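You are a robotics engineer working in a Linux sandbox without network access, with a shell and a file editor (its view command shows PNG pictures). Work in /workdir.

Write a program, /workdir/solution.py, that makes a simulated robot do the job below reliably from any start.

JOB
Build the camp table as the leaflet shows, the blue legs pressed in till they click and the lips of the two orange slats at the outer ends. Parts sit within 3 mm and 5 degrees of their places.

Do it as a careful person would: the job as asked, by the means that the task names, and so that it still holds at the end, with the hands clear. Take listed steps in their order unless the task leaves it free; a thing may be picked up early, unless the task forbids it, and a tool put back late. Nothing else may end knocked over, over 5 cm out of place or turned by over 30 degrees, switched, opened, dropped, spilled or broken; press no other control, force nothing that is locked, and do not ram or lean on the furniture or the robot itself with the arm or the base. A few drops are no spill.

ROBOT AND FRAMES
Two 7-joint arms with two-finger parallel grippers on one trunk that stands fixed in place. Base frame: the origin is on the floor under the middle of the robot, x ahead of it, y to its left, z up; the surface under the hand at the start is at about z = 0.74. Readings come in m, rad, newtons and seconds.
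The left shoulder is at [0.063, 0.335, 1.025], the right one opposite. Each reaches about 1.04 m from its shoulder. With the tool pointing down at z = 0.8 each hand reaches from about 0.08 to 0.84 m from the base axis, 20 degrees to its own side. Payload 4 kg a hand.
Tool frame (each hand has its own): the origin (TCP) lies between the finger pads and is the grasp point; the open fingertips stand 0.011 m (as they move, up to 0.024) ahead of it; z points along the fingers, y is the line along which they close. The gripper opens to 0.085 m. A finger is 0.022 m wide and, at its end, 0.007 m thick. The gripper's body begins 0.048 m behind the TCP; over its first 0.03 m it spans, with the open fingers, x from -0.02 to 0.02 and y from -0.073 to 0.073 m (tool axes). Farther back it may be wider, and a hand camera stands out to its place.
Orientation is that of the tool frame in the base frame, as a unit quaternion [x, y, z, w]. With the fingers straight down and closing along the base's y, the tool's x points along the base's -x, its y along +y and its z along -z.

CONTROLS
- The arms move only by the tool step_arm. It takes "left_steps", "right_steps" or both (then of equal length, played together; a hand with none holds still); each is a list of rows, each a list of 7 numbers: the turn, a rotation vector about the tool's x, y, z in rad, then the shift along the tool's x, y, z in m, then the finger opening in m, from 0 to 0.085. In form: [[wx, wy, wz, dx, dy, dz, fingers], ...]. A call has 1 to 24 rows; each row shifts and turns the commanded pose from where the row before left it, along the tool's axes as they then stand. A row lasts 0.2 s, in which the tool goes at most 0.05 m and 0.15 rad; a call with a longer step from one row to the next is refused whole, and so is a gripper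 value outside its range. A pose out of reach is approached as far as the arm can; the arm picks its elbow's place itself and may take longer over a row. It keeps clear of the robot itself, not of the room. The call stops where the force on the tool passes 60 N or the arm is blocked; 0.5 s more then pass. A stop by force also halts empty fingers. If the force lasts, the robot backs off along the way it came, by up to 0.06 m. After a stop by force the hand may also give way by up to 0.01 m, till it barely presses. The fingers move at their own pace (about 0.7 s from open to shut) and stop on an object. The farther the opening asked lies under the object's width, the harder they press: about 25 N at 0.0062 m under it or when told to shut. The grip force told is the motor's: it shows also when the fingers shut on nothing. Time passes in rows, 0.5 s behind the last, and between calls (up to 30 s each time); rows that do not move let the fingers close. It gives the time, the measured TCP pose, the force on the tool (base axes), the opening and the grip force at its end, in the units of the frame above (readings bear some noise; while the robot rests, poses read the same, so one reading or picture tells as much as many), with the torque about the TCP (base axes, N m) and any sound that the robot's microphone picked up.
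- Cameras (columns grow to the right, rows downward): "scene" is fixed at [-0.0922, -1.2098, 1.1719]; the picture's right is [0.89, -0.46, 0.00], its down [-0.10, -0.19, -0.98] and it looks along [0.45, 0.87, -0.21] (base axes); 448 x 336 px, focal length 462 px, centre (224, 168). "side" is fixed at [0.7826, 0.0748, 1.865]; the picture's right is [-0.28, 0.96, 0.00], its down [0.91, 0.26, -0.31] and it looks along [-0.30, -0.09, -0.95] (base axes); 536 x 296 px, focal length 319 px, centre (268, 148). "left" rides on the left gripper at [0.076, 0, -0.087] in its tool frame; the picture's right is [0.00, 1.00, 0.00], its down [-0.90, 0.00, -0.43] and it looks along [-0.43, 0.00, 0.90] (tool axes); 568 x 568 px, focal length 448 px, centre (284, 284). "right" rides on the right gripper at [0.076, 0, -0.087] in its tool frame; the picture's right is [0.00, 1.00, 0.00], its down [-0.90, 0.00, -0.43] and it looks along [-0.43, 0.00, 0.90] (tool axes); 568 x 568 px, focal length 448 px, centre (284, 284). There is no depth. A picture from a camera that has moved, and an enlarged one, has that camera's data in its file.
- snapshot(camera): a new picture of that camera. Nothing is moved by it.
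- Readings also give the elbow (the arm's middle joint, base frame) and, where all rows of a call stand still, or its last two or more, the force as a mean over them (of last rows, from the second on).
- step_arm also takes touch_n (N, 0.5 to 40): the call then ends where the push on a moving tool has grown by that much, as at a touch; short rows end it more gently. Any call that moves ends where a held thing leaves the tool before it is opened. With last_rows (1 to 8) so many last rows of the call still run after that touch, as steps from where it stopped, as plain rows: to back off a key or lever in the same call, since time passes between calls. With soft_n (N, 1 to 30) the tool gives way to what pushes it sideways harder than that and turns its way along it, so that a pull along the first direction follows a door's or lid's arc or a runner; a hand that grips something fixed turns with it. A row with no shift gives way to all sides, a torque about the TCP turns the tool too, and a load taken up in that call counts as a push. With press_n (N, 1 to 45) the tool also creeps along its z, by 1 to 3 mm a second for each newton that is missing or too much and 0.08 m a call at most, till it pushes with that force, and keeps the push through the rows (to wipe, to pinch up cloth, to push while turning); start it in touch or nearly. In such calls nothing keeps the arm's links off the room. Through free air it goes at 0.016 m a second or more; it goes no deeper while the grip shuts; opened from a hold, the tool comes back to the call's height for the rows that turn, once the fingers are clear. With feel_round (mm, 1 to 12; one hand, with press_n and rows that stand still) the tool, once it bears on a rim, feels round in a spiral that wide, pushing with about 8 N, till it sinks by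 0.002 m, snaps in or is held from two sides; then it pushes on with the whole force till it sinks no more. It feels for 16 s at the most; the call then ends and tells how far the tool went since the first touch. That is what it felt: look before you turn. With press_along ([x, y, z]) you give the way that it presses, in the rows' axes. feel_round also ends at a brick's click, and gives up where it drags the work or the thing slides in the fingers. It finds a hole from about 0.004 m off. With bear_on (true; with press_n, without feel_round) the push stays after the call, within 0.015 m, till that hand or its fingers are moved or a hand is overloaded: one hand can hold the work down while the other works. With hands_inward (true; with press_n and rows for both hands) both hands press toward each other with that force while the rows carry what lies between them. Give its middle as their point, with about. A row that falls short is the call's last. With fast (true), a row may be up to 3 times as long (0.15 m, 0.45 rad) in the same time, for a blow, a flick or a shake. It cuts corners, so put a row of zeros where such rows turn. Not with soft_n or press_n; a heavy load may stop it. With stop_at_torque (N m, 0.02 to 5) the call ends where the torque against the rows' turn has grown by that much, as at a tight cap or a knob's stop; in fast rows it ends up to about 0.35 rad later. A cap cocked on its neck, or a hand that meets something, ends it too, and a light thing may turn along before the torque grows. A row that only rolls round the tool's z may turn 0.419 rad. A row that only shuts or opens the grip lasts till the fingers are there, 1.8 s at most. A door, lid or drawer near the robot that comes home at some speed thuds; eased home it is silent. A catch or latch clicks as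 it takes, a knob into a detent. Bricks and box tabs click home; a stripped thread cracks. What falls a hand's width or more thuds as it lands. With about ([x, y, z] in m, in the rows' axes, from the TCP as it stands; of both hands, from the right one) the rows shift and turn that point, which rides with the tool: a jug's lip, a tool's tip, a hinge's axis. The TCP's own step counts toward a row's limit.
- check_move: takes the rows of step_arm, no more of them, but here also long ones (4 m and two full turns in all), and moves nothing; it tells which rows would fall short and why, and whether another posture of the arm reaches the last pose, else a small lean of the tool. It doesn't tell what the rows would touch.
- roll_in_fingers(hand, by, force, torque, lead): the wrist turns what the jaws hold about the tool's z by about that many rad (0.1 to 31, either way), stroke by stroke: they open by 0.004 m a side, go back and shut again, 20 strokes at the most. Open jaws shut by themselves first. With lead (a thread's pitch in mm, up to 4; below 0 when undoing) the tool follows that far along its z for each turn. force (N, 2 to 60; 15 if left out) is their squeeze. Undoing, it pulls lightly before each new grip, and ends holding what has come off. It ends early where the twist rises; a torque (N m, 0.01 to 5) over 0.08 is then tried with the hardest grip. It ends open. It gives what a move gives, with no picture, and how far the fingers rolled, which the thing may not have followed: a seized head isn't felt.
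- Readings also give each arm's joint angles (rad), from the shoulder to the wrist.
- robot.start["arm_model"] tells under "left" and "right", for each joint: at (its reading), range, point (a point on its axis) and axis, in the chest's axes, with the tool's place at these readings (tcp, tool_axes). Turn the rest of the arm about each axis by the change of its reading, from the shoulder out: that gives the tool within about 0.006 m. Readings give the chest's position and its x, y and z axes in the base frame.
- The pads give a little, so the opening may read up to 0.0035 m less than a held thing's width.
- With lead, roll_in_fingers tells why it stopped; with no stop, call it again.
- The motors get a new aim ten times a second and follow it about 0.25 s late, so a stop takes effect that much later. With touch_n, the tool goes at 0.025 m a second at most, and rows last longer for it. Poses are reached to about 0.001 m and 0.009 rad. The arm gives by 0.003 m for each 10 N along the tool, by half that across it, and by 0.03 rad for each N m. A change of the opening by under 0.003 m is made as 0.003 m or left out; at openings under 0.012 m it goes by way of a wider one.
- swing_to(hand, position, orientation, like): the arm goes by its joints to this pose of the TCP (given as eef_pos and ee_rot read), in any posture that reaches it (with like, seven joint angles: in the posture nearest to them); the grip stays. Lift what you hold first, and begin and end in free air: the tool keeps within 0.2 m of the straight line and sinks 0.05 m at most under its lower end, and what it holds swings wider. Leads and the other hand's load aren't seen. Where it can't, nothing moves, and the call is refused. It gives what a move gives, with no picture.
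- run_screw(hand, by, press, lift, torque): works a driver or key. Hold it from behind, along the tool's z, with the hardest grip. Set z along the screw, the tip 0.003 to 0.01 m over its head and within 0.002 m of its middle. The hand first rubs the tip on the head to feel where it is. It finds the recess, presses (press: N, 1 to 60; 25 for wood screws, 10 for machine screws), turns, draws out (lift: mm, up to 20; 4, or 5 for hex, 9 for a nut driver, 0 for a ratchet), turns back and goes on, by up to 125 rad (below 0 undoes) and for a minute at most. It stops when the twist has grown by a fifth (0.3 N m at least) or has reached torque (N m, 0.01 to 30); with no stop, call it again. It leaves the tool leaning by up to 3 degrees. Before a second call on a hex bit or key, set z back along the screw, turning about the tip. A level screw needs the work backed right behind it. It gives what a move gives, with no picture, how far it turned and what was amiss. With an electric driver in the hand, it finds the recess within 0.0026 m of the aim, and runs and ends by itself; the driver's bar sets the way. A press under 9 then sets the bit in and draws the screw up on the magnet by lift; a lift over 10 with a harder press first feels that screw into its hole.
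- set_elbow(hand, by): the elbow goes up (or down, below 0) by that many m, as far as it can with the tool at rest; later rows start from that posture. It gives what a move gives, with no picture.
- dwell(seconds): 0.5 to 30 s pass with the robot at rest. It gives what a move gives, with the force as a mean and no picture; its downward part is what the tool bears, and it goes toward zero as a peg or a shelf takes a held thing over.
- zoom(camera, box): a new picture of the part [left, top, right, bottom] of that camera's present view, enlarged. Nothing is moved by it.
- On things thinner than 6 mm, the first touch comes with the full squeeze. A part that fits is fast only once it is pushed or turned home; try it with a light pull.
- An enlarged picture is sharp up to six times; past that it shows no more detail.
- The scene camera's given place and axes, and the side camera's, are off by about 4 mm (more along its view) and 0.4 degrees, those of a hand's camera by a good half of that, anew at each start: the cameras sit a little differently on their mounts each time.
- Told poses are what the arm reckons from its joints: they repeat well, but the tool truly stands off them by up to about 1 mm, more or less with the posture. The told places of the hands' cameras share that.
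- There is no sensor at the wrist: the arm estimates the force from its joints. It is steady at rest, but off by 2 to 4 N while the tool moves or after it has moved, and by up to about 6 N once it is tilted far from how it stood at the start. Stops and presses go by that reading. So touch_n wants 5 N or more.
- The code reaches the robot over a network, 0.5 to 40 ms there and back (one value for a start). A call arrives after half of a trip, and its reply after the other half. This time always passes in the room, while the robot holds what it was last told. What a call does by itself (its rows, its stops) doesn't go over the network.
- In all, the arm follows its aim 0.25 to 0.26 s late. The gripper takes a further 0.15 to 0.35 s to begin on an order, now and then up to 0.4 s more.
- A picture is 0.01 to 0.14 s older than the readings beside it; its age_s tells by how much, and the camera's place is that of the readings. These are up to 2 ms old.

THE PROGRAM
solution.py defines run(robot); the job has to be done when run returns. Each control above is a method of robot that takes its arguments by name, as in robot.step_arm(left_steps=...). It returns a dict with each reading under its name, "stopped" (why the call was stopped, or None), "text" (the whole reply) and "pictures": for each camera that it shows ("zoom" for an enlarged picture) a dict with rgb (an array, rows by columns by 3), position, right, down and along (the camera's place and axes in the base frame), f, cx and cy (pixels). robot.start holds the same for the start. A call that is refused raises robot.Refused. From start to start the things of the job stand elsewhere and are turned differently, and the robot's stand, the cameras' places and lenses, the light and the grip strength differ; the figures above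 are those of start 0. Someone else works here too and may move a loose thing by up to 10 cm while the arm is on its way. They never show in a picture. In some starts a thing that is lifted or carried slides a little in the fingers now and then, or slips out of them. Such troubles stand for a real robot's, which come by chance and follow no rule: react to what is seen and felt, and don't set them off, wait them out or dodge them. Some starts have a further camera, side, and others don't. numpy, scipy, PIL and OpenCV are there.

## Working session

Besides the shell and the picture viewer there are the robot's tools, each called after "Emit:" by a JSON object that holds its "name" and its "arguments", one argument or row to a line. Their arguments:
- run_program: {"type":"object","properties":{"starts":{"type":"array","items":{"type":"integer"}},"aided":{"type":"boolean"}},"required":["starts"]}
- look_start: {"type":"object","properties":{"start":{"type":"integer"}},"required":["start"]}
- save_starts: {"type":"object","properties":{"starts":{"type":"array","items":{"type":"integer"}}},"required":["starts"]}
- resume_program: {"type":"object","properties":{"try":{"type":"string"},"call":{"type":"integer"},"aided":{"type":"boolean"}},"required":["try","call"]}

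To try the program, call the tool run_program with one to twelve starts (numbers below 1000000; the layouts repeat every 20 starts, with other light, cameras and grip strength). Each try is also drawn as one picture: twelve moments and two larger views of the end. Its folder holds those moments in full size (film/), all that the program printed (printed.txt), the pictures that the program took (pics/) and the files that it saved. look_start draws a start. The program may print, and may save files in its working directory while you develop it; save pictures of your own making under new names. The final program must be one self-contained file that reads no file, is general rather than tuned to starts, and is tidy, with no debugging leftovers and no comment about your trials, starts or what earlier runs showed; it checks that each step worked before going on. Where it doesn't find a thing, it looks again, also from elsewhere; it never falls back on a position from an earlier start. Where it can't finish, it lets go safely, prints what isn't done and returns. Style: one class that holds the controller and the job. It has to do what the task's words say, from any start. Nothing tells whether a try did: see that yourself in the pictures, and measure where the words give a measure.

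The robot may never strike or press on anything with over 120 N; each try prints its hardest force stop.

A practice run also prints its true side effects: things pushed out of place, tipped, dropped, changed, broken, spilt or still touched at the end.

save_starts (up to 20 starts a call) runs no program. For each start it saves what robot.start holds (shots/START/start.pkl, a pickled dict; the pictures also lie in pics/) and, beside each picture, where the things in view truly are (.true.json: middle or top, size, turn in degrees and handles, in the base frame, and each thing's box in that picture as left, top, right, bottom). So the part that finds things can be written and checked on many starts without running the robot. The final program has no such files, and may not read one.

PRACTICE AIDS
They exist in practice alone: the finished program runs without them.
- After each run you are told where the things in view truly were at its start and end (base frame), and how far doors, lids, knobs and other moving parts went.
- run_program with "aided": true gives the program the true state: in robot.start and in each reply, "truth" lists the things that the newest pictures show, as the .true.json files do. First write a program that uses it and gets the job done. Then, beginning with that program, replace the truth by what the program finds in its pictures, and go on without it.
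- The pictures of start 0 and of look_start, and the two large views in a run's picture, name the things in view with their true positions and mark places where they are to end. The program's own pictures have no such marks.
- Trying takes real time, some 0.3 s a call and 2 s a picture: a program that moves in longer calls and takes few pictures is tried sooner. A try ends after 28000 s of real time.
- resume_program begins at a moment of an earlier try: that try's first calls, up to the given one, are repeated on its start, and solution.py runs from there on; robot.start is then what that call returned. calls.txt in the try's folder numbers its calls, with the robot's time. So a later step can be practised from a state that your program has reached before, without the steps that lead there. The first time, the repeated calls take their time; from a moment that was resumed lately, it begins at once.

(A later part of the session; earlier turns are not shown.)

```bash
cd /workdir && cat src/c_plan.py && sed -n 1,330p src/d_builder.py
```

```text
# ---------------------------------------------------------------- reach and grasps

UPPER_ARM, FOREARM, WRIST_TO_TCP = 0.421, 0.314, 0.3095
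NEAREST, FARTHEST = 0.262, 0.722     # from shoulder to wrist
HALF_TURN = turn("z", np.pi)
QUARTER_ROLLS = [turn("x", quarters * np.pi / 2) for quarters in (1, 2, 3)]


def wrist(tool):
    return tool[:3, 3] - WRIST_TO_TCP * tool[:3, 2]


def strain(shoulder, tool):
    """How awkward a tool pose is for an arm with its elbow up; infinite out of reach."""
    to_wrist = wrist(tool) - shoulder
    span = np.linalg.norm(to_wrist)
    if not NEAREST <= span <= FARTHEST + 0.006 or to_wrist[0] < 0.1:
        return np.inf
    out = to_wrist / span
    ahead = (span ** 2 + FOREARM ** 2 - UPPER_ARM ** 2) / (2 * span * FOREARM)
    forearm = ahead * out - np.sqrt(1 - ahead ** 2) * unit(UP - out[2] * out)
    bend = np.arccos(forearm @ tool[:3, 2])
    roll = abs(np.arctan2(forearm @ tool[:3, 1], forearm @ tool[:3, 0]))
    if not 0.25 < bend < 1.95 or roll > 2.98:
        return np.inf
    return (0.2 * roll + 3 * ramp(roll, 2.4, 3.0) + 2 * ramp(span, 0.68, 0.73)
            + 2 * ramp(span, 0.29, 0.25) + 2 * ramp(bend, 0.5, 0.25))


def within_reach(shoulder, tool):
    """The pose, shifted level toward or away from the shoulder as far as the arm needs."""
    to_wrist = wrist(tool) - shoulder
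    flat = np.hypot(*to_wrist[:2])
    limits = np.sqrt(np.maximum(np.array([NEAREST + 0.01, FARTHEST]) ** 2 - to_wrist[2] ** 2, 0.02))
    return moved(tool, (*(to_wrist[:2] * (np.clip(flat, *limits) / flat - 1)), 0))


def between(shoulder, start, goal, step, turn_step=0.13):
    """Poses from start to goal; the hand turns the way that keeps the wrist off its stop."""
    def split(tool):
        axis = np.cross(tool[:3, 2], UP)
        swing = unit(axis) * np.arctan2(np.linalg.norm(axis), -tool[2, 2])
        upright = nudge([0, 0, 0, *-swing]) @ tool
        bearing = np.arctan2(*(wrist(tool) - shoulder)[1::-1])
        return np.r_[tool[:3, 3], swing, bearing + wrap(heading(upright) - bearing)]

    a, b = split(start), split(goal)
    if angle_between(start, goal) < 0.3:
        b[6] = a[6] + wrap(b[6] - a[6])
    change = b - a
    count = int(max(np.linalg.norm(change[:3]) / step,
                    (np.linalg.norm(change[3:6]) + abs(change[6])) / turn_step)) + 1
    poses = []
    for c in a + change * np.arange(1, count + 1)[:, None] / count:
        poses.append(shift(*c[:3]) @ nudge([0, 0, 0, *c[3:6]]) @ pointing_down((0, 0, 0), c[6]))
    return poses


def grasp(tool, width, cost, spare=0.020, askew=np.eye(4)):
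    """A way to hold a part, in the part's frame.

    The hand comes to the approach pose with that opening; a part met askew
    rolls square to the pads as they shut, and the tool pose is how it is then held.
    """
    return SimpleNamespace(tool=tool, approach=askew @ tool, width=width, opening=width + spare, cost=cost)


def bar_grasps(frame, places, leans, rolls=(0,), spares=(20, 8)):
    """Grasps across a bar along the frame's x; places are (x, width, depth under the axis, cost)."""
    found = []
    for (x, width, depth, cost), lean, yaw in itertools.product(places, leans, (0, np.pi)):
        tip, angle = fingertip(width * MM), lean * DEG
        lowest = (tip - 5.1 * MM) * np.cos(angle) + 6 * MM * abs(np.sin(angle)) + 4.9 * MM
        tool = pointing_down((-(tip - 8 * MM) * np.sin(angle), 0, lowest - depth * MM), 0, angle)
        tool = frame @ shift(x * MM) @ turn("z", yaw) @ tool
        found += [grasp(tool, width * MM, cost + abs(lean) / 25 + abs(roll) / 5 + 16 / spare - 0.8,
                        spare * MM, frame @ turn("x", roll * DEG) @ inverse(frame))
                  for roll in rolls for spare in spares]
    return found


def quarter_turns(pose):
    """How many quarter turns about its long axis a part lies from upright."""
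    return int(np.round(np.arctan2(-pose[2, 1], pose[2, 2]) / (np.pi / 2))) % 4


@lru_cache(maxsize=None)
def grasps_from(kind, quarters, cramped=False):
    """The grasps of a long part from the side that is up after so many quarter turns."""
    sideways, leans = quarters % 2, (0, -15, 15, -30, 30, -42, 42)
    if kind == "spine":
        places = [(0, 24 if sideways else 44, 8, 0)] + [(x, 18, 7, 1.5) for x in (-60, -42, 42, 60)]
    elif kind == "skid":
        places = [(x, 22 if sideways else 18, 8, abs(x) / 40) for x in (-42, -32, 32, 42)]
    elif kind == "rail":
        places = [(x, 18, 6.5, (x / 50) ** 2) for x in range(-84, 85, 21) if x % 42 or not sideways]
    elif sideways:
        places = [(x, 12, 0, abs(x) / 40) for x in (-40, 0, 40)]
    else:
        places, leans = [(x, 38, 1, abs(x) / 20) for x in (-40, -20, 0, 20, 40)], (0, -12, 12)
    frame = turn("x", quarters * np.pi / 2)
    if not cramped:
        return bar_grasps(frame, places, leans)
    if kind not in SLATS:
        places += [(x, width, depth - less, cost + less / 2) for x, width, depth, cost in places for less in (9,)]
    return bar_grasps(frame, places, leans, (0, -5, 5, -11, 11), (20, 8, 4.5))


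@lru_cache(maxsize=None)
def leg_grasps(standing):
    if standing:
        return [grasp(pointing_down((0, 0, 0.059), yaw * DEG, lean * DEG), 0.014, abs(lean) / 15)
                for yaw in range(0, 360, 30) for lean in (0, -12, 12, -24, 24, 36)]
    lying = [g for roll in (0, np.pi) for g in bar_grasps(
        turn("z", roll) @ turn("y", -np.pi / 2), [(55, 14, 4.5, 0)], (-55, -45, 45, 55))]
    return [g for g in lying if g.tool[2, 2] < 0]


def grasps_of(part, cramped=False):
    if part.kind == "leg":
        return leg_grasps(part.pose[2, 2] > 0.8)
    return grasps_from(part.kind, quarter_turns(part.pose), cramped)


def alike(kind):
    """The turns of a part that leave it looking the same."""
    if kind == "leg":
        return [turn("z", yaw * DEG) for yaw in range(0, 360, 30)]
    if kind == "orange":
        return [np.eye(4)]
    rolls = (0, np.pi) if kind in ("spine", "bamboo") else (0,)
    return [turn("x", roll) @ flip for roll in rolls for flip in (np.eye(4), HALF_TURN)]


def ways_to_lie(kind):
    """A part's turns in which it can lie along x."""
    if kind == "leg":
        return [flip @ shift(-0.037) @ turn("y", np.pi / 2) for flip in (np.eye(4), HALF_TURN)]
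    rolls = {"spine": (0, 1), "bamboo": (0,), "orange": (0, 2)}.get(kind, (0, 1, 2, 3))
    flips = (np.eye(4), HALF_TURN) if kind == "orange" else (np.eye(4),)
    return [flip @ turn("x", roll * np.pi / 2) for roll in rolls for flip in flips]


def spanning(a, b):
    """The upright frame midway between two points, its x from a to b."""
    return shift(*(a + b) / 2) @ turn("z", np.arctan2(*(b - a)[1::-1]))


def misfit(kind, pose, goal):
    """A part's shift from its goal in the goal's axes, and its turn from it."""
    offset = (inverse(goal) @ pose)[:3, 3]
    if kind == "leg":
        return offset, np.arccos(min(1.0, pose[:3, 2] @ goal[:3, 2]))
    return offset, min(angle_between(pose @ same, goal) for same in alike(kind))


def parents(key):
    """The slots whose parts carry the part of this slot."""
    kind, index = key
    if kind == "spine":
        return []
    if kind == "skid":
        return [("spine", 0)]
    if kind == "leg":
        return [("skid", index[0])]
    if kind == "rail":
        return [("leg", (side, index)) for side in (-1, 1)]
    return [("rail", -1), ("rail", 1)]


class Setback(Exception):
    """Something is not as expected, so the scene has to be looked over again."""


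class TableBuilder:
    """The controller of both arms, and the job."""

    KIT = {"bamboo": 5, "orange": 2, "leg": 4, "rail": 2, "spine": 1, "skid": 2}
    AREA = (0.15, 1.05, -0.72, 0.72)
    LOOKOUTS = [(0.38, -0.24), (0.64, -0.24), (0.64, -0.48), (0.50, -0.40), (0.38, -0.48),
                (0.38, 0.24), (0.38, 0.0), (0.64, 0.0), (0.64, 0.24), (0.51, 0.46)]
    FURTHER_LOOKOUTS = [(0.50, -0.12), (0.74, -0.36), (0.44, -0.32), (0.50, -0.60),
                        (0.50, 0.12), (0.74, 0.12), (0.72, 0.40), (0.36, 0.48)]
    MOST_TRIES = 14

    def __init__(self, robot):
        self.robot = robot
        self.reading = robot.start
        chest = np.array(robot.start["chest position"])
        self.shoulder = {"left": chest + (0.063, 0.335, 0), "right": chest + (0.063, -0.335, 0)}
        self.aim = {hand: self.tool(hand) for hand in HANDS}
        self.opening = dict.fromkeys(HANDS, 0.085)
        self.held = dict.fromkeys(HANDS)
        self.told_mount, self.mount = {}, {}
        self.table = self.mat = self.site = None
        self.parts, self.fixtures = [], []
        self.explored = False
        self.slots = {key: None for key in (
            [("spine", 0), ("skid", 1), ("skid", -1)]
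            + [("leg", (side, end)) for side in (1, -1) for end in (1, -1)]
            + [("rail", -1), ("rail", 1)]
            + [("bamboo", peg) for peg in (0, 1, 2, -1, -2)] + [("orange", 3), ("orange", -3)])}

    # ------------------------------------------------------------ moving

    def tool(self, hand):
        pose = shift(*self.reading[hand + "_eef_pos"])
        pose[:3, :3] = Rotation.from_quat(self.reading[hand + "_ee_rot"]).as_matrix()
        return pose

    def force(self, hand):
        return np.array(self.reading[hand + "_contact_force"])

    def play(self, paths, **guard):
        """Leads the hands along equally long lists of poses; tells if nothing stopped them."""
        for start in range(0, max(map(len, paths.values())), 24):
            rows, aims = {}, dict(self.aim)
            for hand, path in paths.items():
                rows[hand + "_steps"] = []
                for pose in path[start:start + 24]:
                    step = inverse(aims[hand]) @ pose
                    row = [*Rotation.from_matrix(step[:3, :3]).as_rotvec(), *step[:3, 3], self.opening[hand]]
                    rows[hand + "_steps"].append([float(value) for value in row])
                    aims[hand] = pose
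            self.reading = self.robot.step_arm(**rows, **guard)
            stopped = self.reading["stopped"]
            self.aim = {h: self.tool(h) if stopped and h in paths else aims[h] for h in HANDS}
            self.check_holds()
            if stopped:
                return False
        return True

    def check_holds(self):
        """Keeps the held parts' poses up to date, and notices when one has slipped out."""
        for hand, part in self.held.items():
            if part:
                part.pose = self.tool(hand) @ part.grip
            if part and self.reading[hand + "_opening"] < part.width - 0.005:
                self.held[hand] = None
                self.forget(part)
                raise Setback(f"the {part.kind} left the {hand} hand")

    def move(self, hand, goal, step=0.045, **guard):
        return self.play({hand: between(self.shoulder[hand], self.aim[hand], goal, step)}, **guard)

    def glide(self, hand, goal, step=0.045):
        """A straight move through free air, which has to arrive."""
        for _ in range(3):
            if not self.move(hand, goal, step):
                break
            tool = self.tool(hand)
            if distance(tool, goal) < 0.003 and angle_between(tool, goal) < 0.025:
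                return
            if np.linalg.norm(self.force(hand)) > 12:
                break
            self.aim[hand] = tool
        raise Setback(f"the {hand} hand did not get through")

    def set_fingers(self, hand, opening):
        self.opening[hand] = float(np.clip(opening, 0, 0.085))
        self.play({hand: [self.aim[hand]]})

    def relax(self, hand, direction):
        """Takes back the part of the command that only presses along the direction."""
        lag = (self.tool(hand) - self.aim[hand])[:3, 3] @ direction
        self.move(hand, moved(self.aim[hand], lag * direction), 0.01)

    def bear_down(self, hand, newtons, until_click=False):
        """Presses straight down in small steps; tells if a click was heard."""
        clicked = self.heard_click()
        for _ in range(16):
            missing = newtons - self.force(hand)[2]
            if missing < 1.5 or (clicked and until_click):
                break
            moving = self.move(hand, moved(self.aim[hand], -np.clip(missing / 2, 2, 4) * MM * UP))
            clicked |= self.heard_click()
            if not moving:
                break
        return clicked

    def heard_click(self):
        return any(word in str(self.reading.get("heard")) for word in ("snap", "click"))

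    # ------------------------------------------------------------ room to move

    def obstacles(self, hand, without=()):
        """Everything the hand has to keep clear of."""
        other = HANDS[hand == "left"]
        things = [p for p in self.parts if not any(p is w for w in (*without, self.held[hand]))]
        things += [body(hand_shape(self.width_mm(other)), self.aim[other])]
        return things + self.fixtures

    def width_mm(self, hand):
        return int(round(self.reading[hand + "_opening"] / MM))

    @staticmethod
    def clearance(points, things, beyond=0.04):
        """How far the points stay from the things, told up to a limit."""
        least = beyond
        for thing in things:
            local = apply(inverse(thing.pose), points)
            low, high = thing.shape.corners.min(axis=0), thing.shape.corners.max(axis=0)
            near = ((local > low - least) & (local < high + least)).all(axis=1)
            if near.any():
                least = min(least, gap(points[near], solids_of(thing)))
            if least <= 0:
                break
        return least

    def hand_points(self, hand):
        """The hand and its load, in the tool's frame."""
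        part = self.held[hand]
        width = self.width_mm(hand) if part else max(self.width_mm(hand), round(self.opening[hand] / MM))
        points = hand_shape(width).skin
        return np.vstack([points, apply(part.grip, part.shape.skin)]) if part else points

    def travel(self, hand, goal):
        """Takes the hand to a pose in free air, over whatever stands in between."""
        shoulder, start = self.shoulder[hand], self.aim[hand]
        points, things = self.hand_points(hand), self.obstacles(hand)
        ends = min(self.clearance(apply(pose, points), things) for pose in (start, goal))
        routes = []
        for height in np.arange(min(start[2, 3], goal[2, 3]), 1.13, 0.03):
            for back in (0, 0.08):
                vias = [within_reach(shoulder, moved(p, (-back, 0, max(0, height - p[2, 3]))))
                        for p in (start, goal)]
                stops = [start, *vias, goal]
                legs = [between(shoulder, a, b, 0.04) for a, b in zip(stops, stops[1:])
                        if distance(a, b) + angle_between(a, b) > 1e-5] or [[goal]]
                across = between(shoulder, *vias, 0.02, 0.1)
                upright = between(shoulder, start, vias[0], 0.02) + between(shoulder, vias[1], goal, 0.02)
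                margin = min(self.clearance(apply(p, points), things) - need
                             for poses, need in ((across, 0.018), (upright, min(ends, 0.008) - 0.001))
                             for p in poses)
                routes.append((min(margin, 0), [p for leg in legs for p in leg + leg[-1:]]))
                if margin >= 0:
                    break
            if routes[-1][0] >= 0:
                break
        if not self.play({hand: max(routes, key=first)[1][:-1] or [goal]}):
            raise Setback(f"the {hand} hand was stopped on its way")
        if distance(self.tool(hand), goal) > 0.003 or angle_between(self.tool(hand), goal) > 0.025:
            self.aim[hand] = self.tool(hand)
            self.glide(hand, goal)

    def rest_pose(self, hand):
        side = 1 if hand == "left" else -1
        return pointing_down((0.36, side * 0.52, 1.02), side * 0.3)

    def park(self, hand):
        if distance(self.aim[hand], self.rest_pose(hand)) > 0.02:
            self.travel(hand, self.rest_pose(hand))

    def make_way_for(self, hand):
        self.park(HANDS[hand == "left"])

    def unwind(self, hand):
        """Swings the arm into the elbow-up posture that all other moves start from."""
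        goal = pointing_down((0.42, self.shoulder[hand][1], 1.10), 0)
        self.reading = self.robot.swing_to(
            hand=hand, position=goal[:3, 3].tolist(), like=[0, 0.2, 0, 1.6, 0, 1.3, 0],
            orientation=Rotation.from_matrix(goal[:3, :3]).as_quat().tolist())
        self.aim[hand] = goal if distance(self.tool(hand), goal) < 0.003 else self.tool(hand)

    # ------------------------------------------------------------ looking

    def snapshot(self, hand):
        return self.robot.snapshot(camera=hand)["pictures"][hand]

    def view_from(self, hand, picture):
        tool = camera_pose(picture) @ inverse(self.told_mount[hand])
        view = make_view(picture, tool @ self.mount[hand], [body(fingers_shape(self.width_mm(hand)), tool)])
        view.tool = tool
        return view

    def look(self, hand):
        """A view from the hand; it also tells anew how the hand holds its part."""
        view = self.view_from(hand, self.snapshot(hand))
        part = self.held[hand]
        if part:
            part.pose = view.tool @ part.grip
            contact = view.tool @ shift(z=0 if part.kind == "leg" else 0.016)
            if not any(self.locate([part], [view], spread, contact)
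                       for spread in ((2, 0.4, 1.5, 0.5, 2, 0.5), (8, 0.6, 5, 1, 10, 1))):
                raise Setback(f"the {part.kind} is not seen in the {hand} hand")
            part.grip = inverse(view.tool) @ part.pose
            view.cover.append(body(part.shape, part.pose))
        return view

    def calibrate(self, hand, pictures, tools):
        """Finds how the camera truly sits on the hand, from the finger pads in its pictures."""
        mounts = [inverse(tool) @ camera_pose(picture) for tool, picture in zip(tools, pictures)]
        told = shift(*np.mean([m[:3, 3] for m in mounts], axis=0))
        told[:3, :3] = Rotation.from_matrix([m[:3, :3] for m in mounts]).mean().as_matrix()
        result = fit([body(pads_shape(self.reading[hand + "_opening"] / MM), np.eye(4))],
                     [make_view(picture, told, []) for picture in pictures],
                     (1.6, 1.6, 2.6, 0.25, 0.25, 0.25), told)
        self.told_mount[hand] = told
        self.mount[hand] = inverse(result.motion) @ told if result.share > 0.35 else told

    def survey(self, lookouts):
        """Views straight down from high over the table."""
        views = []
        for hand in HANDS[::-1]:
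            pictures, tools = [], []
            for x, y in (spot for spot in lookouts if (spot[1] < 0) == (hand == "right")):
                if abs(y) < 0.2:
                    self.make_way_for(hand)
                self.opening[hand] = 0.0 if self.held[hand] else 0.085
                self.travel(hand, within_reach(self.shoulder[hand], pointing_down((x, y, 1.10), 0, 25 * DEG)))
                pictures.append(self.snapshot(hand))
                tools.append(self.tool(hand))
            if pictures and hand not in self.mount:
                self.calibrate(hand, pictures, tools)
            for picture in pictures:
                views.append(self.view_from(hand, picture))
                if self.held[hand]:
                    views[-1].cover.append(body(self.held[hand].shape, views[-1].tool @ self.held[hand].grip))
        return views

    def measure(self, things, views, spread, frame=None):
        """Fits the things as one rigid group and judges how well they suit the views."""
        others = [p for p in self.parts + self.fixtures
                  if not any(p is t for t in (*things, *self.held.values()))]
        result = fit(things, views, spread, level(things[0].pose) if frame is None else frame, others)
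        result.poses = [result.motion @ thing.pose for thing in things]
        result.good = result.count >= 25 and result.share > 0.3
        result.evidence = result.count * (result.share - 0.25)
        return result

    def locate(self, things, views, spread, frame=None):
        """Corrects the things' poses from the views; tells if they were seen."""
        result = self.measure(things, views, spread, frame)
        if result.good:
            for thing, pose in zip(things, result.poses):
                thing.pose = pose
        return result.good

    # ------------------------------------------------------------ finding things

    def forget(self, part):
        self.parts = [p for p in self.parts if p is not part]
        self.slots = {key: None if p is part else p for key, p in self.slots.items()}

    def built(self):
        return [part for part in self.slots.values() if part]

    def loose(self, *kinds):
        taken = self.built() + list(self.held.values())
        return [p for p in self.parts if p.kind in kinds and not any(p is t for t in taken)]

    def missing(self, kind):
        return self.KIT[kind] - sum(part.kind == kind for part in self.parts)

    def find_mat(self, views):
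        top = self.table + MAT_THICKNESS
        chart = make_chart(views, self.AREA, top)
        mask = cv2.morphologyEx((chart.layers["mat"] > 0.5).astype(np.uint8), cv2.MORPH_OPEN, np.ones((3, 3)))
        labels, count = ndimage.label(cv2.morphologyEx(mask, cv2.MORPH_CLOSE, np.ones((7, 7))))
        if not count:
            raise Setback("the mat is not seen")
        rows, columns = np.nonzero(labels == 1 + np.argmax(np.bincount(labels.ravel())[1:]))
        centre, size, angle = cv2.minAreaRect(np.c_[columns, rows].astype(np.float32))
        if size[0] > size[1]:
            size, angle = size[::-1], angle + 90
        pose = shift(*(chart.origin + CELL * np.array(centre)), top) @ turn("z", wrap(angle * DEG, np.pi))
        half = (np.array(size) + 1) * CELL / 2 / MM
        self.mat = body(make_shape([block(*half, (-MAT_THICKNESS / MM, 0))], spacing=1), pose)
        result = fit([self.mat], views, (2, 2, 0, 0, 0, 0.3), pose)
        self.mat.pose = result.motion @ pose

    def find_leaflet(self, views):
        chart = make_chart(views, self.AREA, self.table + 0.01)
        options = []
        for x, y, yaw in match(chart, "leaflet", 5, np.arange(-60, 61, 3) * DEG):
            pose = shift(x, y, self.table) @ turn("z", yaw)
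            result = fit([body(LEAFLET, pose)], views, (12, 15, 0, 0, 0, 2), pose)
            if result.share > 0.35 and result.count > 50:
                options.append((result.count * (result.share - 0.25), result.motion @ pose))
        return body(LEAFLET, max(options, key=first)[1]) if options else None

    def relief(self, things):
        """A height map of the table, the mat and the things."""
        size = [int((high - low) / CELL) for low, high in (self.AREA[2:], self.AREA[:2])]
        heights = np.full(size, self.table, np.float32)
        solids = [apply(thing.pose, corners) for thing in [self.mat, *things] for corners in thing.shape.solids]
        for corners in sorted(solids, key=lambda c: c[:, 2].max()):
            cells = np.round((corners[:, :2] - self.AREA[::2]) / CELL).astype(np.int32)
            cv2.fillConvexPoly(heights, cv2.convexHull(cells), float(corners[:, 2].max()))
        return heights

    def read_map(self, chart, points):
        cells = np.round((points[..., :2] - self.AREA[::2]) / CELL).astype(int)
        return chart[np.clip(cells[..., 1], 0, len(chart) - 1), np.clip(cells[..., 0], 0, chart.shape[1] - 1)]

    def resting(self, kind, frame, way, relief):
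        """The pose in which a part, lying that way in the level frame, comes to rest."""
        shape, options = SHAPES[kind], []
        rolls = (0, -8, 8, -14, 14) if kind == "orange" else (0,)
        for pitch, roll in itertools.product(np.arange(-15, 16), rolls):
            pose = frame @ turn("y", pitch * DEG) @ turn("x", roll * DEG)
            points = apply(pose @ way, shape.skin)
            rise = (self.read_map(relief, points) - points[:, 2]).max()
```

```bash
cd /workdir && sed -n 331,680p src/d_builder.py
```

```text
            options.append((rise + 1e-5 * (abs(pitch) + abs(roll)), moved(pose @ way, rise * UP)))
        return min(options, key=first)[1]

    def candidates(self, kind, views, raised):
        """For each place where a part of that kind may be: the poses it may have there."""
        top, count = self.mat.pose[2, 3], self.missing(kind) + 3
        corners = apply(self.mat.pose, self.mat.shape.corners)
        low, high = corners.min(axis=0), corners.max(axis=0)
        area = (low[0] - 0.03, high[0] + 0.22, low[1] - 0.12, high[1] + 0.12)
        blockers = self.parts + [f for f in self.fixtures if f.shape is LEAFLET]
        places = []
        if kind == "leg" and not raised:
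            places += [[shift(x, y, top + CUP_HEIGHT)]
                       for x, y in match_standing(views, area, top + CUP_HEIGHT, blockers, count + 4)]
        if kind in SLATS:
            count += self.missing("bamboo") + self.missing("orange") - self.missing(kind)
        relief = self.relief([t for t in self.fixtures + self.parts * (raised > 0) if t.shape is not LEAFLET])
        if kind in SLATS and not any(f.shape is RACK for f in self.fixtures):
            relief += RACK_HEIGHT
        chart = make_chart(views, area, top + (0.01 if kind == "leg" else 0.019) + raised, blockers)
        for x, y, yaw in match(chart, kind, count):
            frame = shift(x, y, top) @ turn("z", yaw)
            places.append([self.resting(kind, frame, way, relief) for way in ways_to_lie(kind)])
        return places

    def search(self, kind, views, raised=0.0):
        """Adds the parts of that kind that the views show and the model lacks."""
        found = []
        for poses in self.candidates(kind, views, raised):
            options = []
            for pose in poses:
                part = SimpleNamespace(kind=kind, shape=SHAPES[kind], pose=pose)
                if paint_share([part], views) > 0.25:
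                    frame, spread = self.doubt(part, 5, raised > 0)
                    result = self.measure([part], views, spread, frame)
                    paint = paint_share([body(part.shape, result.poses[0])], views, self.parts)
                    result.evidence *= paint * (1 if pose[2, 2] > 0.7 else 0.6 if kind == "orange" else 0.9)
                    if result.count > 200 and result.share > 0.36 and paint > 0.45:
                        options.append(result)
            found += sorted(options, key=lambda r: -r.evidence)[:1]
        for result in sorted(found, key=lambda r: -r.evidence):
            part = SimpleNamespace(kind=kind, shape=SHAPES[kind], pose=result.poses[0])
            points = apply(part.pose, part.shape.skin)
            if self.missing(kind) and all(share_within(points, other) < 0.3 for other in self.parts):
                self.parts.append(part)

    def doubt(self, part, mm, perched=False):
        """A frame, and how far a loose part may be off along its axes."""
        if part.kind == "leg" and part.pose[2, 2] > 0.8:
            return part.pose, (mm, mm, 1.5, 0.6, 0.6, 0)
        axis = part.pose[:3, 2 if part.kind == "leg" else 0]
        middle = apply(part.pose, np.array([0, 0, 0.04 * (part.kind == "leg")]))
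        flat = np.abs(part.pose[2, :3]).max() > np.cos(2 * DEG) and not perched
        roll, pitch = (0.5, 0.5) if flat else (5, 2)
        return spanning(middle - axis, middle + axis), (
            mm, mm, mm * (1.6 if perched else 0.4), roll * (part.kind != "leg"), pitch, 0.4 * mm)

    def find_parts(self, views, heights=(0.0,)):
        for raised, kind in itertools.product(heights, ("orange", "bamboo", "leg", "rail", "spine", "skid")):
            if self.missing(kind):
                self.search(kind, views, raised)

    def explore(self):
        """The first look round: the mat, the leaflet, the parts and what they are stored in."""
        self.table, self.mat, self.parts, self.fixtures = 0.74, None, [], []
        views = self.survey(self.LOOKOUTS)
        self.find_mat(views)
        leaflet = self.find_leaflet(views)
        if not leaflet:
            views += self.survey(self.FURTHER_LOOKOUTS)
            leaflet = self.find_leaflet(views)
        self.fixtures = [leaflet] * bool(leaflet)
        self.find_parts(views)
        if any(map(self.missing, self.KIT)):
            self.find_parts(views + self.survey(self.FURTHER_LOOKOUTS))
        slats = self.loose(*SLATS)
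        if not slats:
            raise Setback("no slat is seen")
        top = np.median([slat.pose[2, 3] for slat in slats]) - 0.006 - RACK_HEIGHT
        self.table, self.mat.pose[2, 3] = top - MAT_THICKNESS, top
        for part in slats + [leg for leg in self.loose("leg") if leg.pose[2, 2] > 0.8]:
            stored = shift(*part.pose[:2, 3], top) @ turn("z", heading(self.mat.pose))
            self.fixtures.append(body(CUP if part.kind == "leg" else RACK, stored))
        self.choose_site()
        self.explored = True

    def review(self):
        """Looks the whole scene over again: what is built, and where the other parts lie."""
        for part in self.loose(*self.KIT):
            self.forget(part)
        views = self.survey(self.LOOKOUTS)
        if self.built():
            self.locate(self.built(), views, (5, 5, 0.5, 0, 0, 2))
        for key, part in reversed(self.slots.items()):
            if part and not self.carries(key):
                result = self.measure([part], views, (2, 2, 1.5, 0.5, 0.5, 1))
                found = SimpleNamespace(kind=part.kind, pose=result.poses[0])
                if result.count > 150 and not (result.good and self.sits(found, key, 2)):
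                    self.forget(part)
        self.find_parts(views)
        if any(map(self.missing, self.KIT)):
            self.find_parts(views, (0.015, 0.10))
        if any(map(self.missing, self.KIT)):
            self.find_parts(views + self.survey(self.FURTHER_LOOKOUTS), (0.0, 0.015, 0.10, 0.06))
        self.take_stock()

    def carries(self, key):
        return any(part and key in parents(other) for other, part in self.slots.items())

    def take_stock(self):
        """Counts loose parts as built where they sit in their places."""
        for key in self.open_slots():
            if all(self.slots[parent] for parent in parents(key)):
                for part in self.loose(key[0]):
                    if self.sits(part, key, 2):
                        self.seat(part, key)

    # ------------------------------------------------------------ places

    def goal(self, key):
        """Where the part of that slot belongs, going by the parts that carry it."""
        kind, index = key
        carriers = [self.slots[parent].pose for parent in parents(key)]
        if kind == "spine":
            return self.site
        if kind == "skid":
            return carriers[0] @ shift(index * SKID_AT) @ turn("z", -np.pi / 2)
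        if kind == "leg":
            return carriers[0] @ shift(index[1] * SOCKET_AT, 0, LEG_FOOT)
        if kind == "rail":
            return spanning(*(apply(leg, RAIL_OVER_FOOT * UP) for leg in carriers))
        pegs = [apply(rail, np.array([index * PEG_PITCH, 0, SLAT_OVER_RAIL])) for rail in carriers]
        return spanning(*pegs[::-1] if index < 0 else pegs)

    def sits(self, part, key, lenience=1.0):
        offset, angle = misfit(part.kind, part.pose, self.goal(key))
        slack = (1.5, 8, 2) if part.kind == "skid" else (1.5, 1.5, 2)
        return (np.abs(offset) < lenience * MM * np.array(slack)).all() and angle < (
            5 if part.kind == "skid" else 2 * lenience) * DEG

    def seat(self, part, key):
        """Enters a part as built, its pose named the same way round as its goal."""
        goal = self.goal(key)
        yaw = heading(goal) if part.kind == "leg" else heading(goal) + wrap(heading(part.pose) - heading(goal), np.pi)
        part.pose = shift(*part.pose[:2, 3], goal[2, 3]) @ turn("z", yaw)
        self.slots[key] = part

    def room(self, things):
        """A map of the distance to the things and to the mat's edge."""
        free = np.abs(self.relief(things) - self.mat.pose[2, 3]) < MM
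        return cv2.distanceTransform(free.astype(np.uint8), cv2.DIST_L2, 5) * CELL

    def room_at(self, room, points, yaw):
        """Places all over the mat, and the room that the points would have at each."""
        rows, columns = np.nonzero(self.room([]) > 0.01)
        places = np.c_[columns, rows] * CELL + self.AREA[::2]
        return places, self.read_map(room, places[:, None] + points[:, :2] @ turn("z", yaw)[:2, :2].T).min(axis=1)

    def choose_site(self):
        """The spine's place: clear of racks and mat edges, then of loose parts, then handy."""
        yaw = heading(self.mat.pose) + np.pi / 2
        fixed = self.fixtures + self.loose(*SLATS, "leg")
        places, hard = self.room_at(self.room(fixed), SITE.skin, yaw)
        lying = self.relief(self.loose("rail", "skid")) - self.relief([]) < MM
        _, soft = self.room_at(cv2.distanceTransform(lying.astype(np.uint8), cv2.DIST_L2, 5) * CELL, SITE.skin, yaw)
        score = 10 * np.minimum(hard, 0.016) + np.minimum(soft, 0.04) - 0.15 * np.abs(places[:, 0] - 0.45)
        best = places[score > score.max() - 1e-4].mean(axis=0)
        self.site = shift(*best, self.mat.pose[2, 3] + 0.012) @ turn("z", yaw)

    def spare_places(self, part, way):
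        """Roomy poses on the mat, off the site, for a part that lies that way."""
        others = [p for p in self.parts if p is not part]
        room = self.room(others + self.fixtures + [body(SITE, self.site)])
        points = apply(way, part.shape.skin)
        plan = np.unique(np.round(points[:, :2] / 0.008), axis=0) * 0.008
        options = []
        for yaw in heading(self.mat.pose) + np.arange(0, 360, 30) * DEG:
            places, margin = self.room_at(room, plan, yaw)
            score = np.minimum(margin, 0.035) - 0.02 * np.linalg.norm(places - self.site[:2, 3], axis=1)
            for side in (-1, 1):
                best = np.argmax(score + 0.01 * side * np.sign(places[:, 1] - self.site[1, 3]))
                if margin[best] > 0.004:
                    pose = shift(*places[best], self.mat.pose[2, 3] - points[:, 2].min()) @ turn("z", yaw) @ way
                    options.append((-score[best], len(options), pose))
        return [pose for *_, pose in sorted(options)]

    # ------------------------------------------------------------ planning grasps

    def crowding(self, part, tool, opening):
        """A cost for the lack of room round the hand at a pose and just behind it."""
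        points = hand_shape(round(opening / MM)).skin
        points = apply(tool, np.vstack([points, points - (0, 0, 0.02)]))
        floor = min(points[:, 2].min() - self.table, self.clearance(points, [self.mat]))
        room = self.clearance(points, [t for t in self.parts + self.fixtures if t is not part], 0.008)
        return np.inf if min(floor, room) < 0.0004 else 4 * float(ramp(room, 0.007, 0.0))

    def suits(self, part, way):
        """A cost for taking the part with that grasp, apart from the arm's strain."""
        itself = [body(part.shape, np.eye(4))]
        for tool, opening, need in ((way.tool, way.width + 0.003, 0.0003), (way.approach, way.opening, 0.0015)):
            if self.clearance(apply(tool, hand_shape(round(opening / MM)).skin), itself) < need:
                return np.inf
        return self.crowding(part, part.pose @ way.approach, way.opening)

    def strain_at(self, hand, tool):
        """The strain at a pose from which the hand has to rise."""
        if tool[2, 2] > -0.5:
            return np.inf
        shoulder = self.shoulder[hand]
        return max(strain(shoulder, tool), strain(shoulder, moved(tool, 0.03 * UP)))

    def plan(self, part, goals, cramped=False):
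        """The best hand and grasp to bring a loose part to one of the goals; None if there is none."""
        picks = [(way.cost + self.strain_at(hand, part.pose @ way.approach), hand, way)
                 for hand in HANDS for way in grasps_of(part, cramped)]
        ends = [goal @ same for goal in goals for same in alike(part.kind)]
        best = SimpleNamespace(cost=np.inf)
        for cost, hand, way in sorted(picks, key=first):
            if cost >= best.cost:
                break
            cost += self.suits(part, way)
            places = [(self.strain_at(hand, end @ way.tool), end) for end in ends if cost < best.cost]
            for more, end in sorted(places, key=first):
                if cost + more < best.cost:
                    more += self.crowding(part, end @ way.tool, way.width + 0.006)
                if cost + more < best.cost:
                    best = SimpleNamespace(cost=cost + more, hand=hand, way=way, part=part)
        return best if best.cost < np.inf else None

    def best_turn(self, hand, goal):
        """Of the alike turns at the goal, the handiest for the held part; None if there is none."""
        part, options = self.held[hand], []
        for same in alike(part.kind):
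            tool = goal @ same @ inverse(part.grip)
            cost = self.strain_at(hand, tool)
            if cost < np.inf:
                cost += min(9, self.crowding(part, tool, part.width + 0.006))
            options.append((cost, same))
        cost, same = min(options, key=first)
        return same if cost < np.inf else None

    # ------------------------------------------------------------ handling

    def take(self, hand, part, way):
        """Looks at the part from two heights, then closes the fingers on it."""
        standing = part.kind == "leg" and part.pose[2, 2] > 0.8
        self.opening[hand] = way.opening
        views = []
        for back, mm in ((0.14, 4), (0.075, 1.2)) if standing else ((0.11, 4), (0.04, 1.2)):
            pose = within_reach(self.shoulder[hand], part.pose @ way.approach @ shift(z=-back))
            (self.glide if views else self.travel)(hand, pose)
            views.append(self.look(hand))
            frame, spread = self.doubt(part, mm, part.pose[2, 3] > self.mat.pose[2, 3] + 0.025)
            if not self.locate([part], views[-1:], spread, frame):
                raise Setback(f"the {part.kind} is no longer where it was")
        self.locate([part], views, spread, frame)
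        if not any(self.held.values()) and self.lies_otherwise(part, views):
            self.glide(hand, pose @ shift(z=-0.03))
            return False
        tool = part.pose @ way.approach
        self.glide(hand, tool @ shift(z=0.008 - back), 0.02)
        self.move(hand, tool, 0.01, touch_n=10)
        if distance(self.tool(hand), tool) > 0.003:
            raise Setback(f"the {hand} hand met something on its way to the {part.kind}")
        self.set_fingers(hand, 0)
        if abs(self.reading[hand + "_opening"] - way.width) > 0.003:
            self.set_fingers(hand, way.opening)
            raise Setback(f"the {hand} hand missed the {part.kind}")
        part.grip, part.width = inverse(way.tool), way.width
        self.held[hand] = part
        return True

    def lies_otherwise(self, part, views):
        """Tells if the part is turned another way than thought, and corrects its pose then."""
        pose = part.pose
        frame, spread = self.doubt(part, 2, True)
        rivals = {"orange": [HALF_TURN], "skid": QUARTER_ROLLS, "rail": QUARTER_ROLLS}.get(part.kind, [])
        results = []
        for rival in [np.eye(4), *rivals] if rivals else ():
            part.pose = pose @ rival
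            results.append(self.measure([part], views, spread, frame))
        better = [r for r in results if r.good and r.evidence > 1.1 * results[0].evidence]
        part.pose = max(better, key=lambda r: r.evidence).poses[0] if better else pose
        return bool(better)

    def pick_up(self, plan):
        self.make_way_for(plan.hand)
        if self.take(plan.hand, plan.part, plan.way):
            self.glide(plan.hand, moved(self.aim[plan.hand], 0.03 * UP), 0.015)

    def let_go(self, hand, spare=0.010):
        """Opens the fingers a little and draws them off the part."""
        part, self.held[hand] = self.held[hand], None
        self.set_fingers(hand, part.width + spare)
        back = 0.075 if part.kind == "leg" else 0.04
        self.glide(hand, within_reach(self.shoulder[hand], self.aim[hand] @ shift(z=-back)), 0.025)

    def set_down(self, hand, pose):
        """Lays the held part on the mat."""
        part = self.held[hand]
        self.travel(hand, moved(pose, 0.03 * UP) @ inverse(part.grip))
        self.succeeds(lambda: self.look(hand))
        tool = pose @ inverse(part.grip)
        self.glide(hand, moved(tool, 0.02 * UP))
        self.move(hand, tool, 0.01, touch_n=10)
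        self.let_go(hand)
        if distance(part.pose, pose) > 0.005:
            raise Setback(f"the {part.kind} met something on its way down")

    def lay_aside(self, hand, then=None):
        """Lays the held part where there is room, if possible so that it can go on to a goal."""
        part = self.held[hand]
        ways = ways_to_lie(part.kind) + [np.eye(4)] * (part.kind == "leg")
        if part.kind != "leg":
            ways = [turn("x", quarters * np.pi / 2) for quarters in range(4)]
        way = min(ways, key=lambda w: (w @ inverse(part.grip))[2, 2])
        handy = [pose for pose in self.spare_places(part, way)
                 if self.strain_at(hand, pose @ inverse(part.grip)) < np.inf]
        if not handy:
            raise Setback(f"there is no room to lay the {part.kind} down")
        for part.pose in handy if then is not None else ():
            if self.plan(part, [then]):
                return self.set_down(hand, part.pose)
        self.set_down(hand, handy[0])

    def shift_aside(self, part):
        """Picks a loose part up with the best grasp that also reaches a spare place."""
        way = turn("x", quarter_turns(part.pose) * np.pi / 2)
        if part.kind == "leg" and part.pose[2, 2] < 0.8:
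            way = ways_to_lie("leg")[0]
        places = self.spare_places(part, way)
        plan = self.plan(part, places) or self.plan(part, places, cramped=True)
        if not plan:
            raise Setback(f"the {part.kind} can't be taken where it lies")
        self.pick_up(plan)
        return plan.hand

    def plan_handover(self, part):
        """Grasps and a meeting pose by which the other hand gets the part a quarter turn further."""
        quarters = quarter_turns(part.pose)
        taker_ways = [w for w in grasps_from(part.kind, 0 if quarters % 2 else 1)
                      if w.cost < 2 and w.opening > w.width + 0.015]
        meetings = [shift(0.46, 0, 0.97) @ flip @ turn("x", (45 + 90 * k) * DEG)
                    for flip in (np.eye(4), HALF_TURN) for k in range(4)]
        options = []
        for (giver, taker), meeting in itertools.product((HANDS, HANDS[::-1]), meetings):
            def strain_there(hand, way):
                tool = meeting @ way.tool
                from_own_side = tool[1, 2] * self.shoulder[hand][1] < 0
                return way.cost + self.strain_at(hand, tool) if from_own_side else np.inf
```

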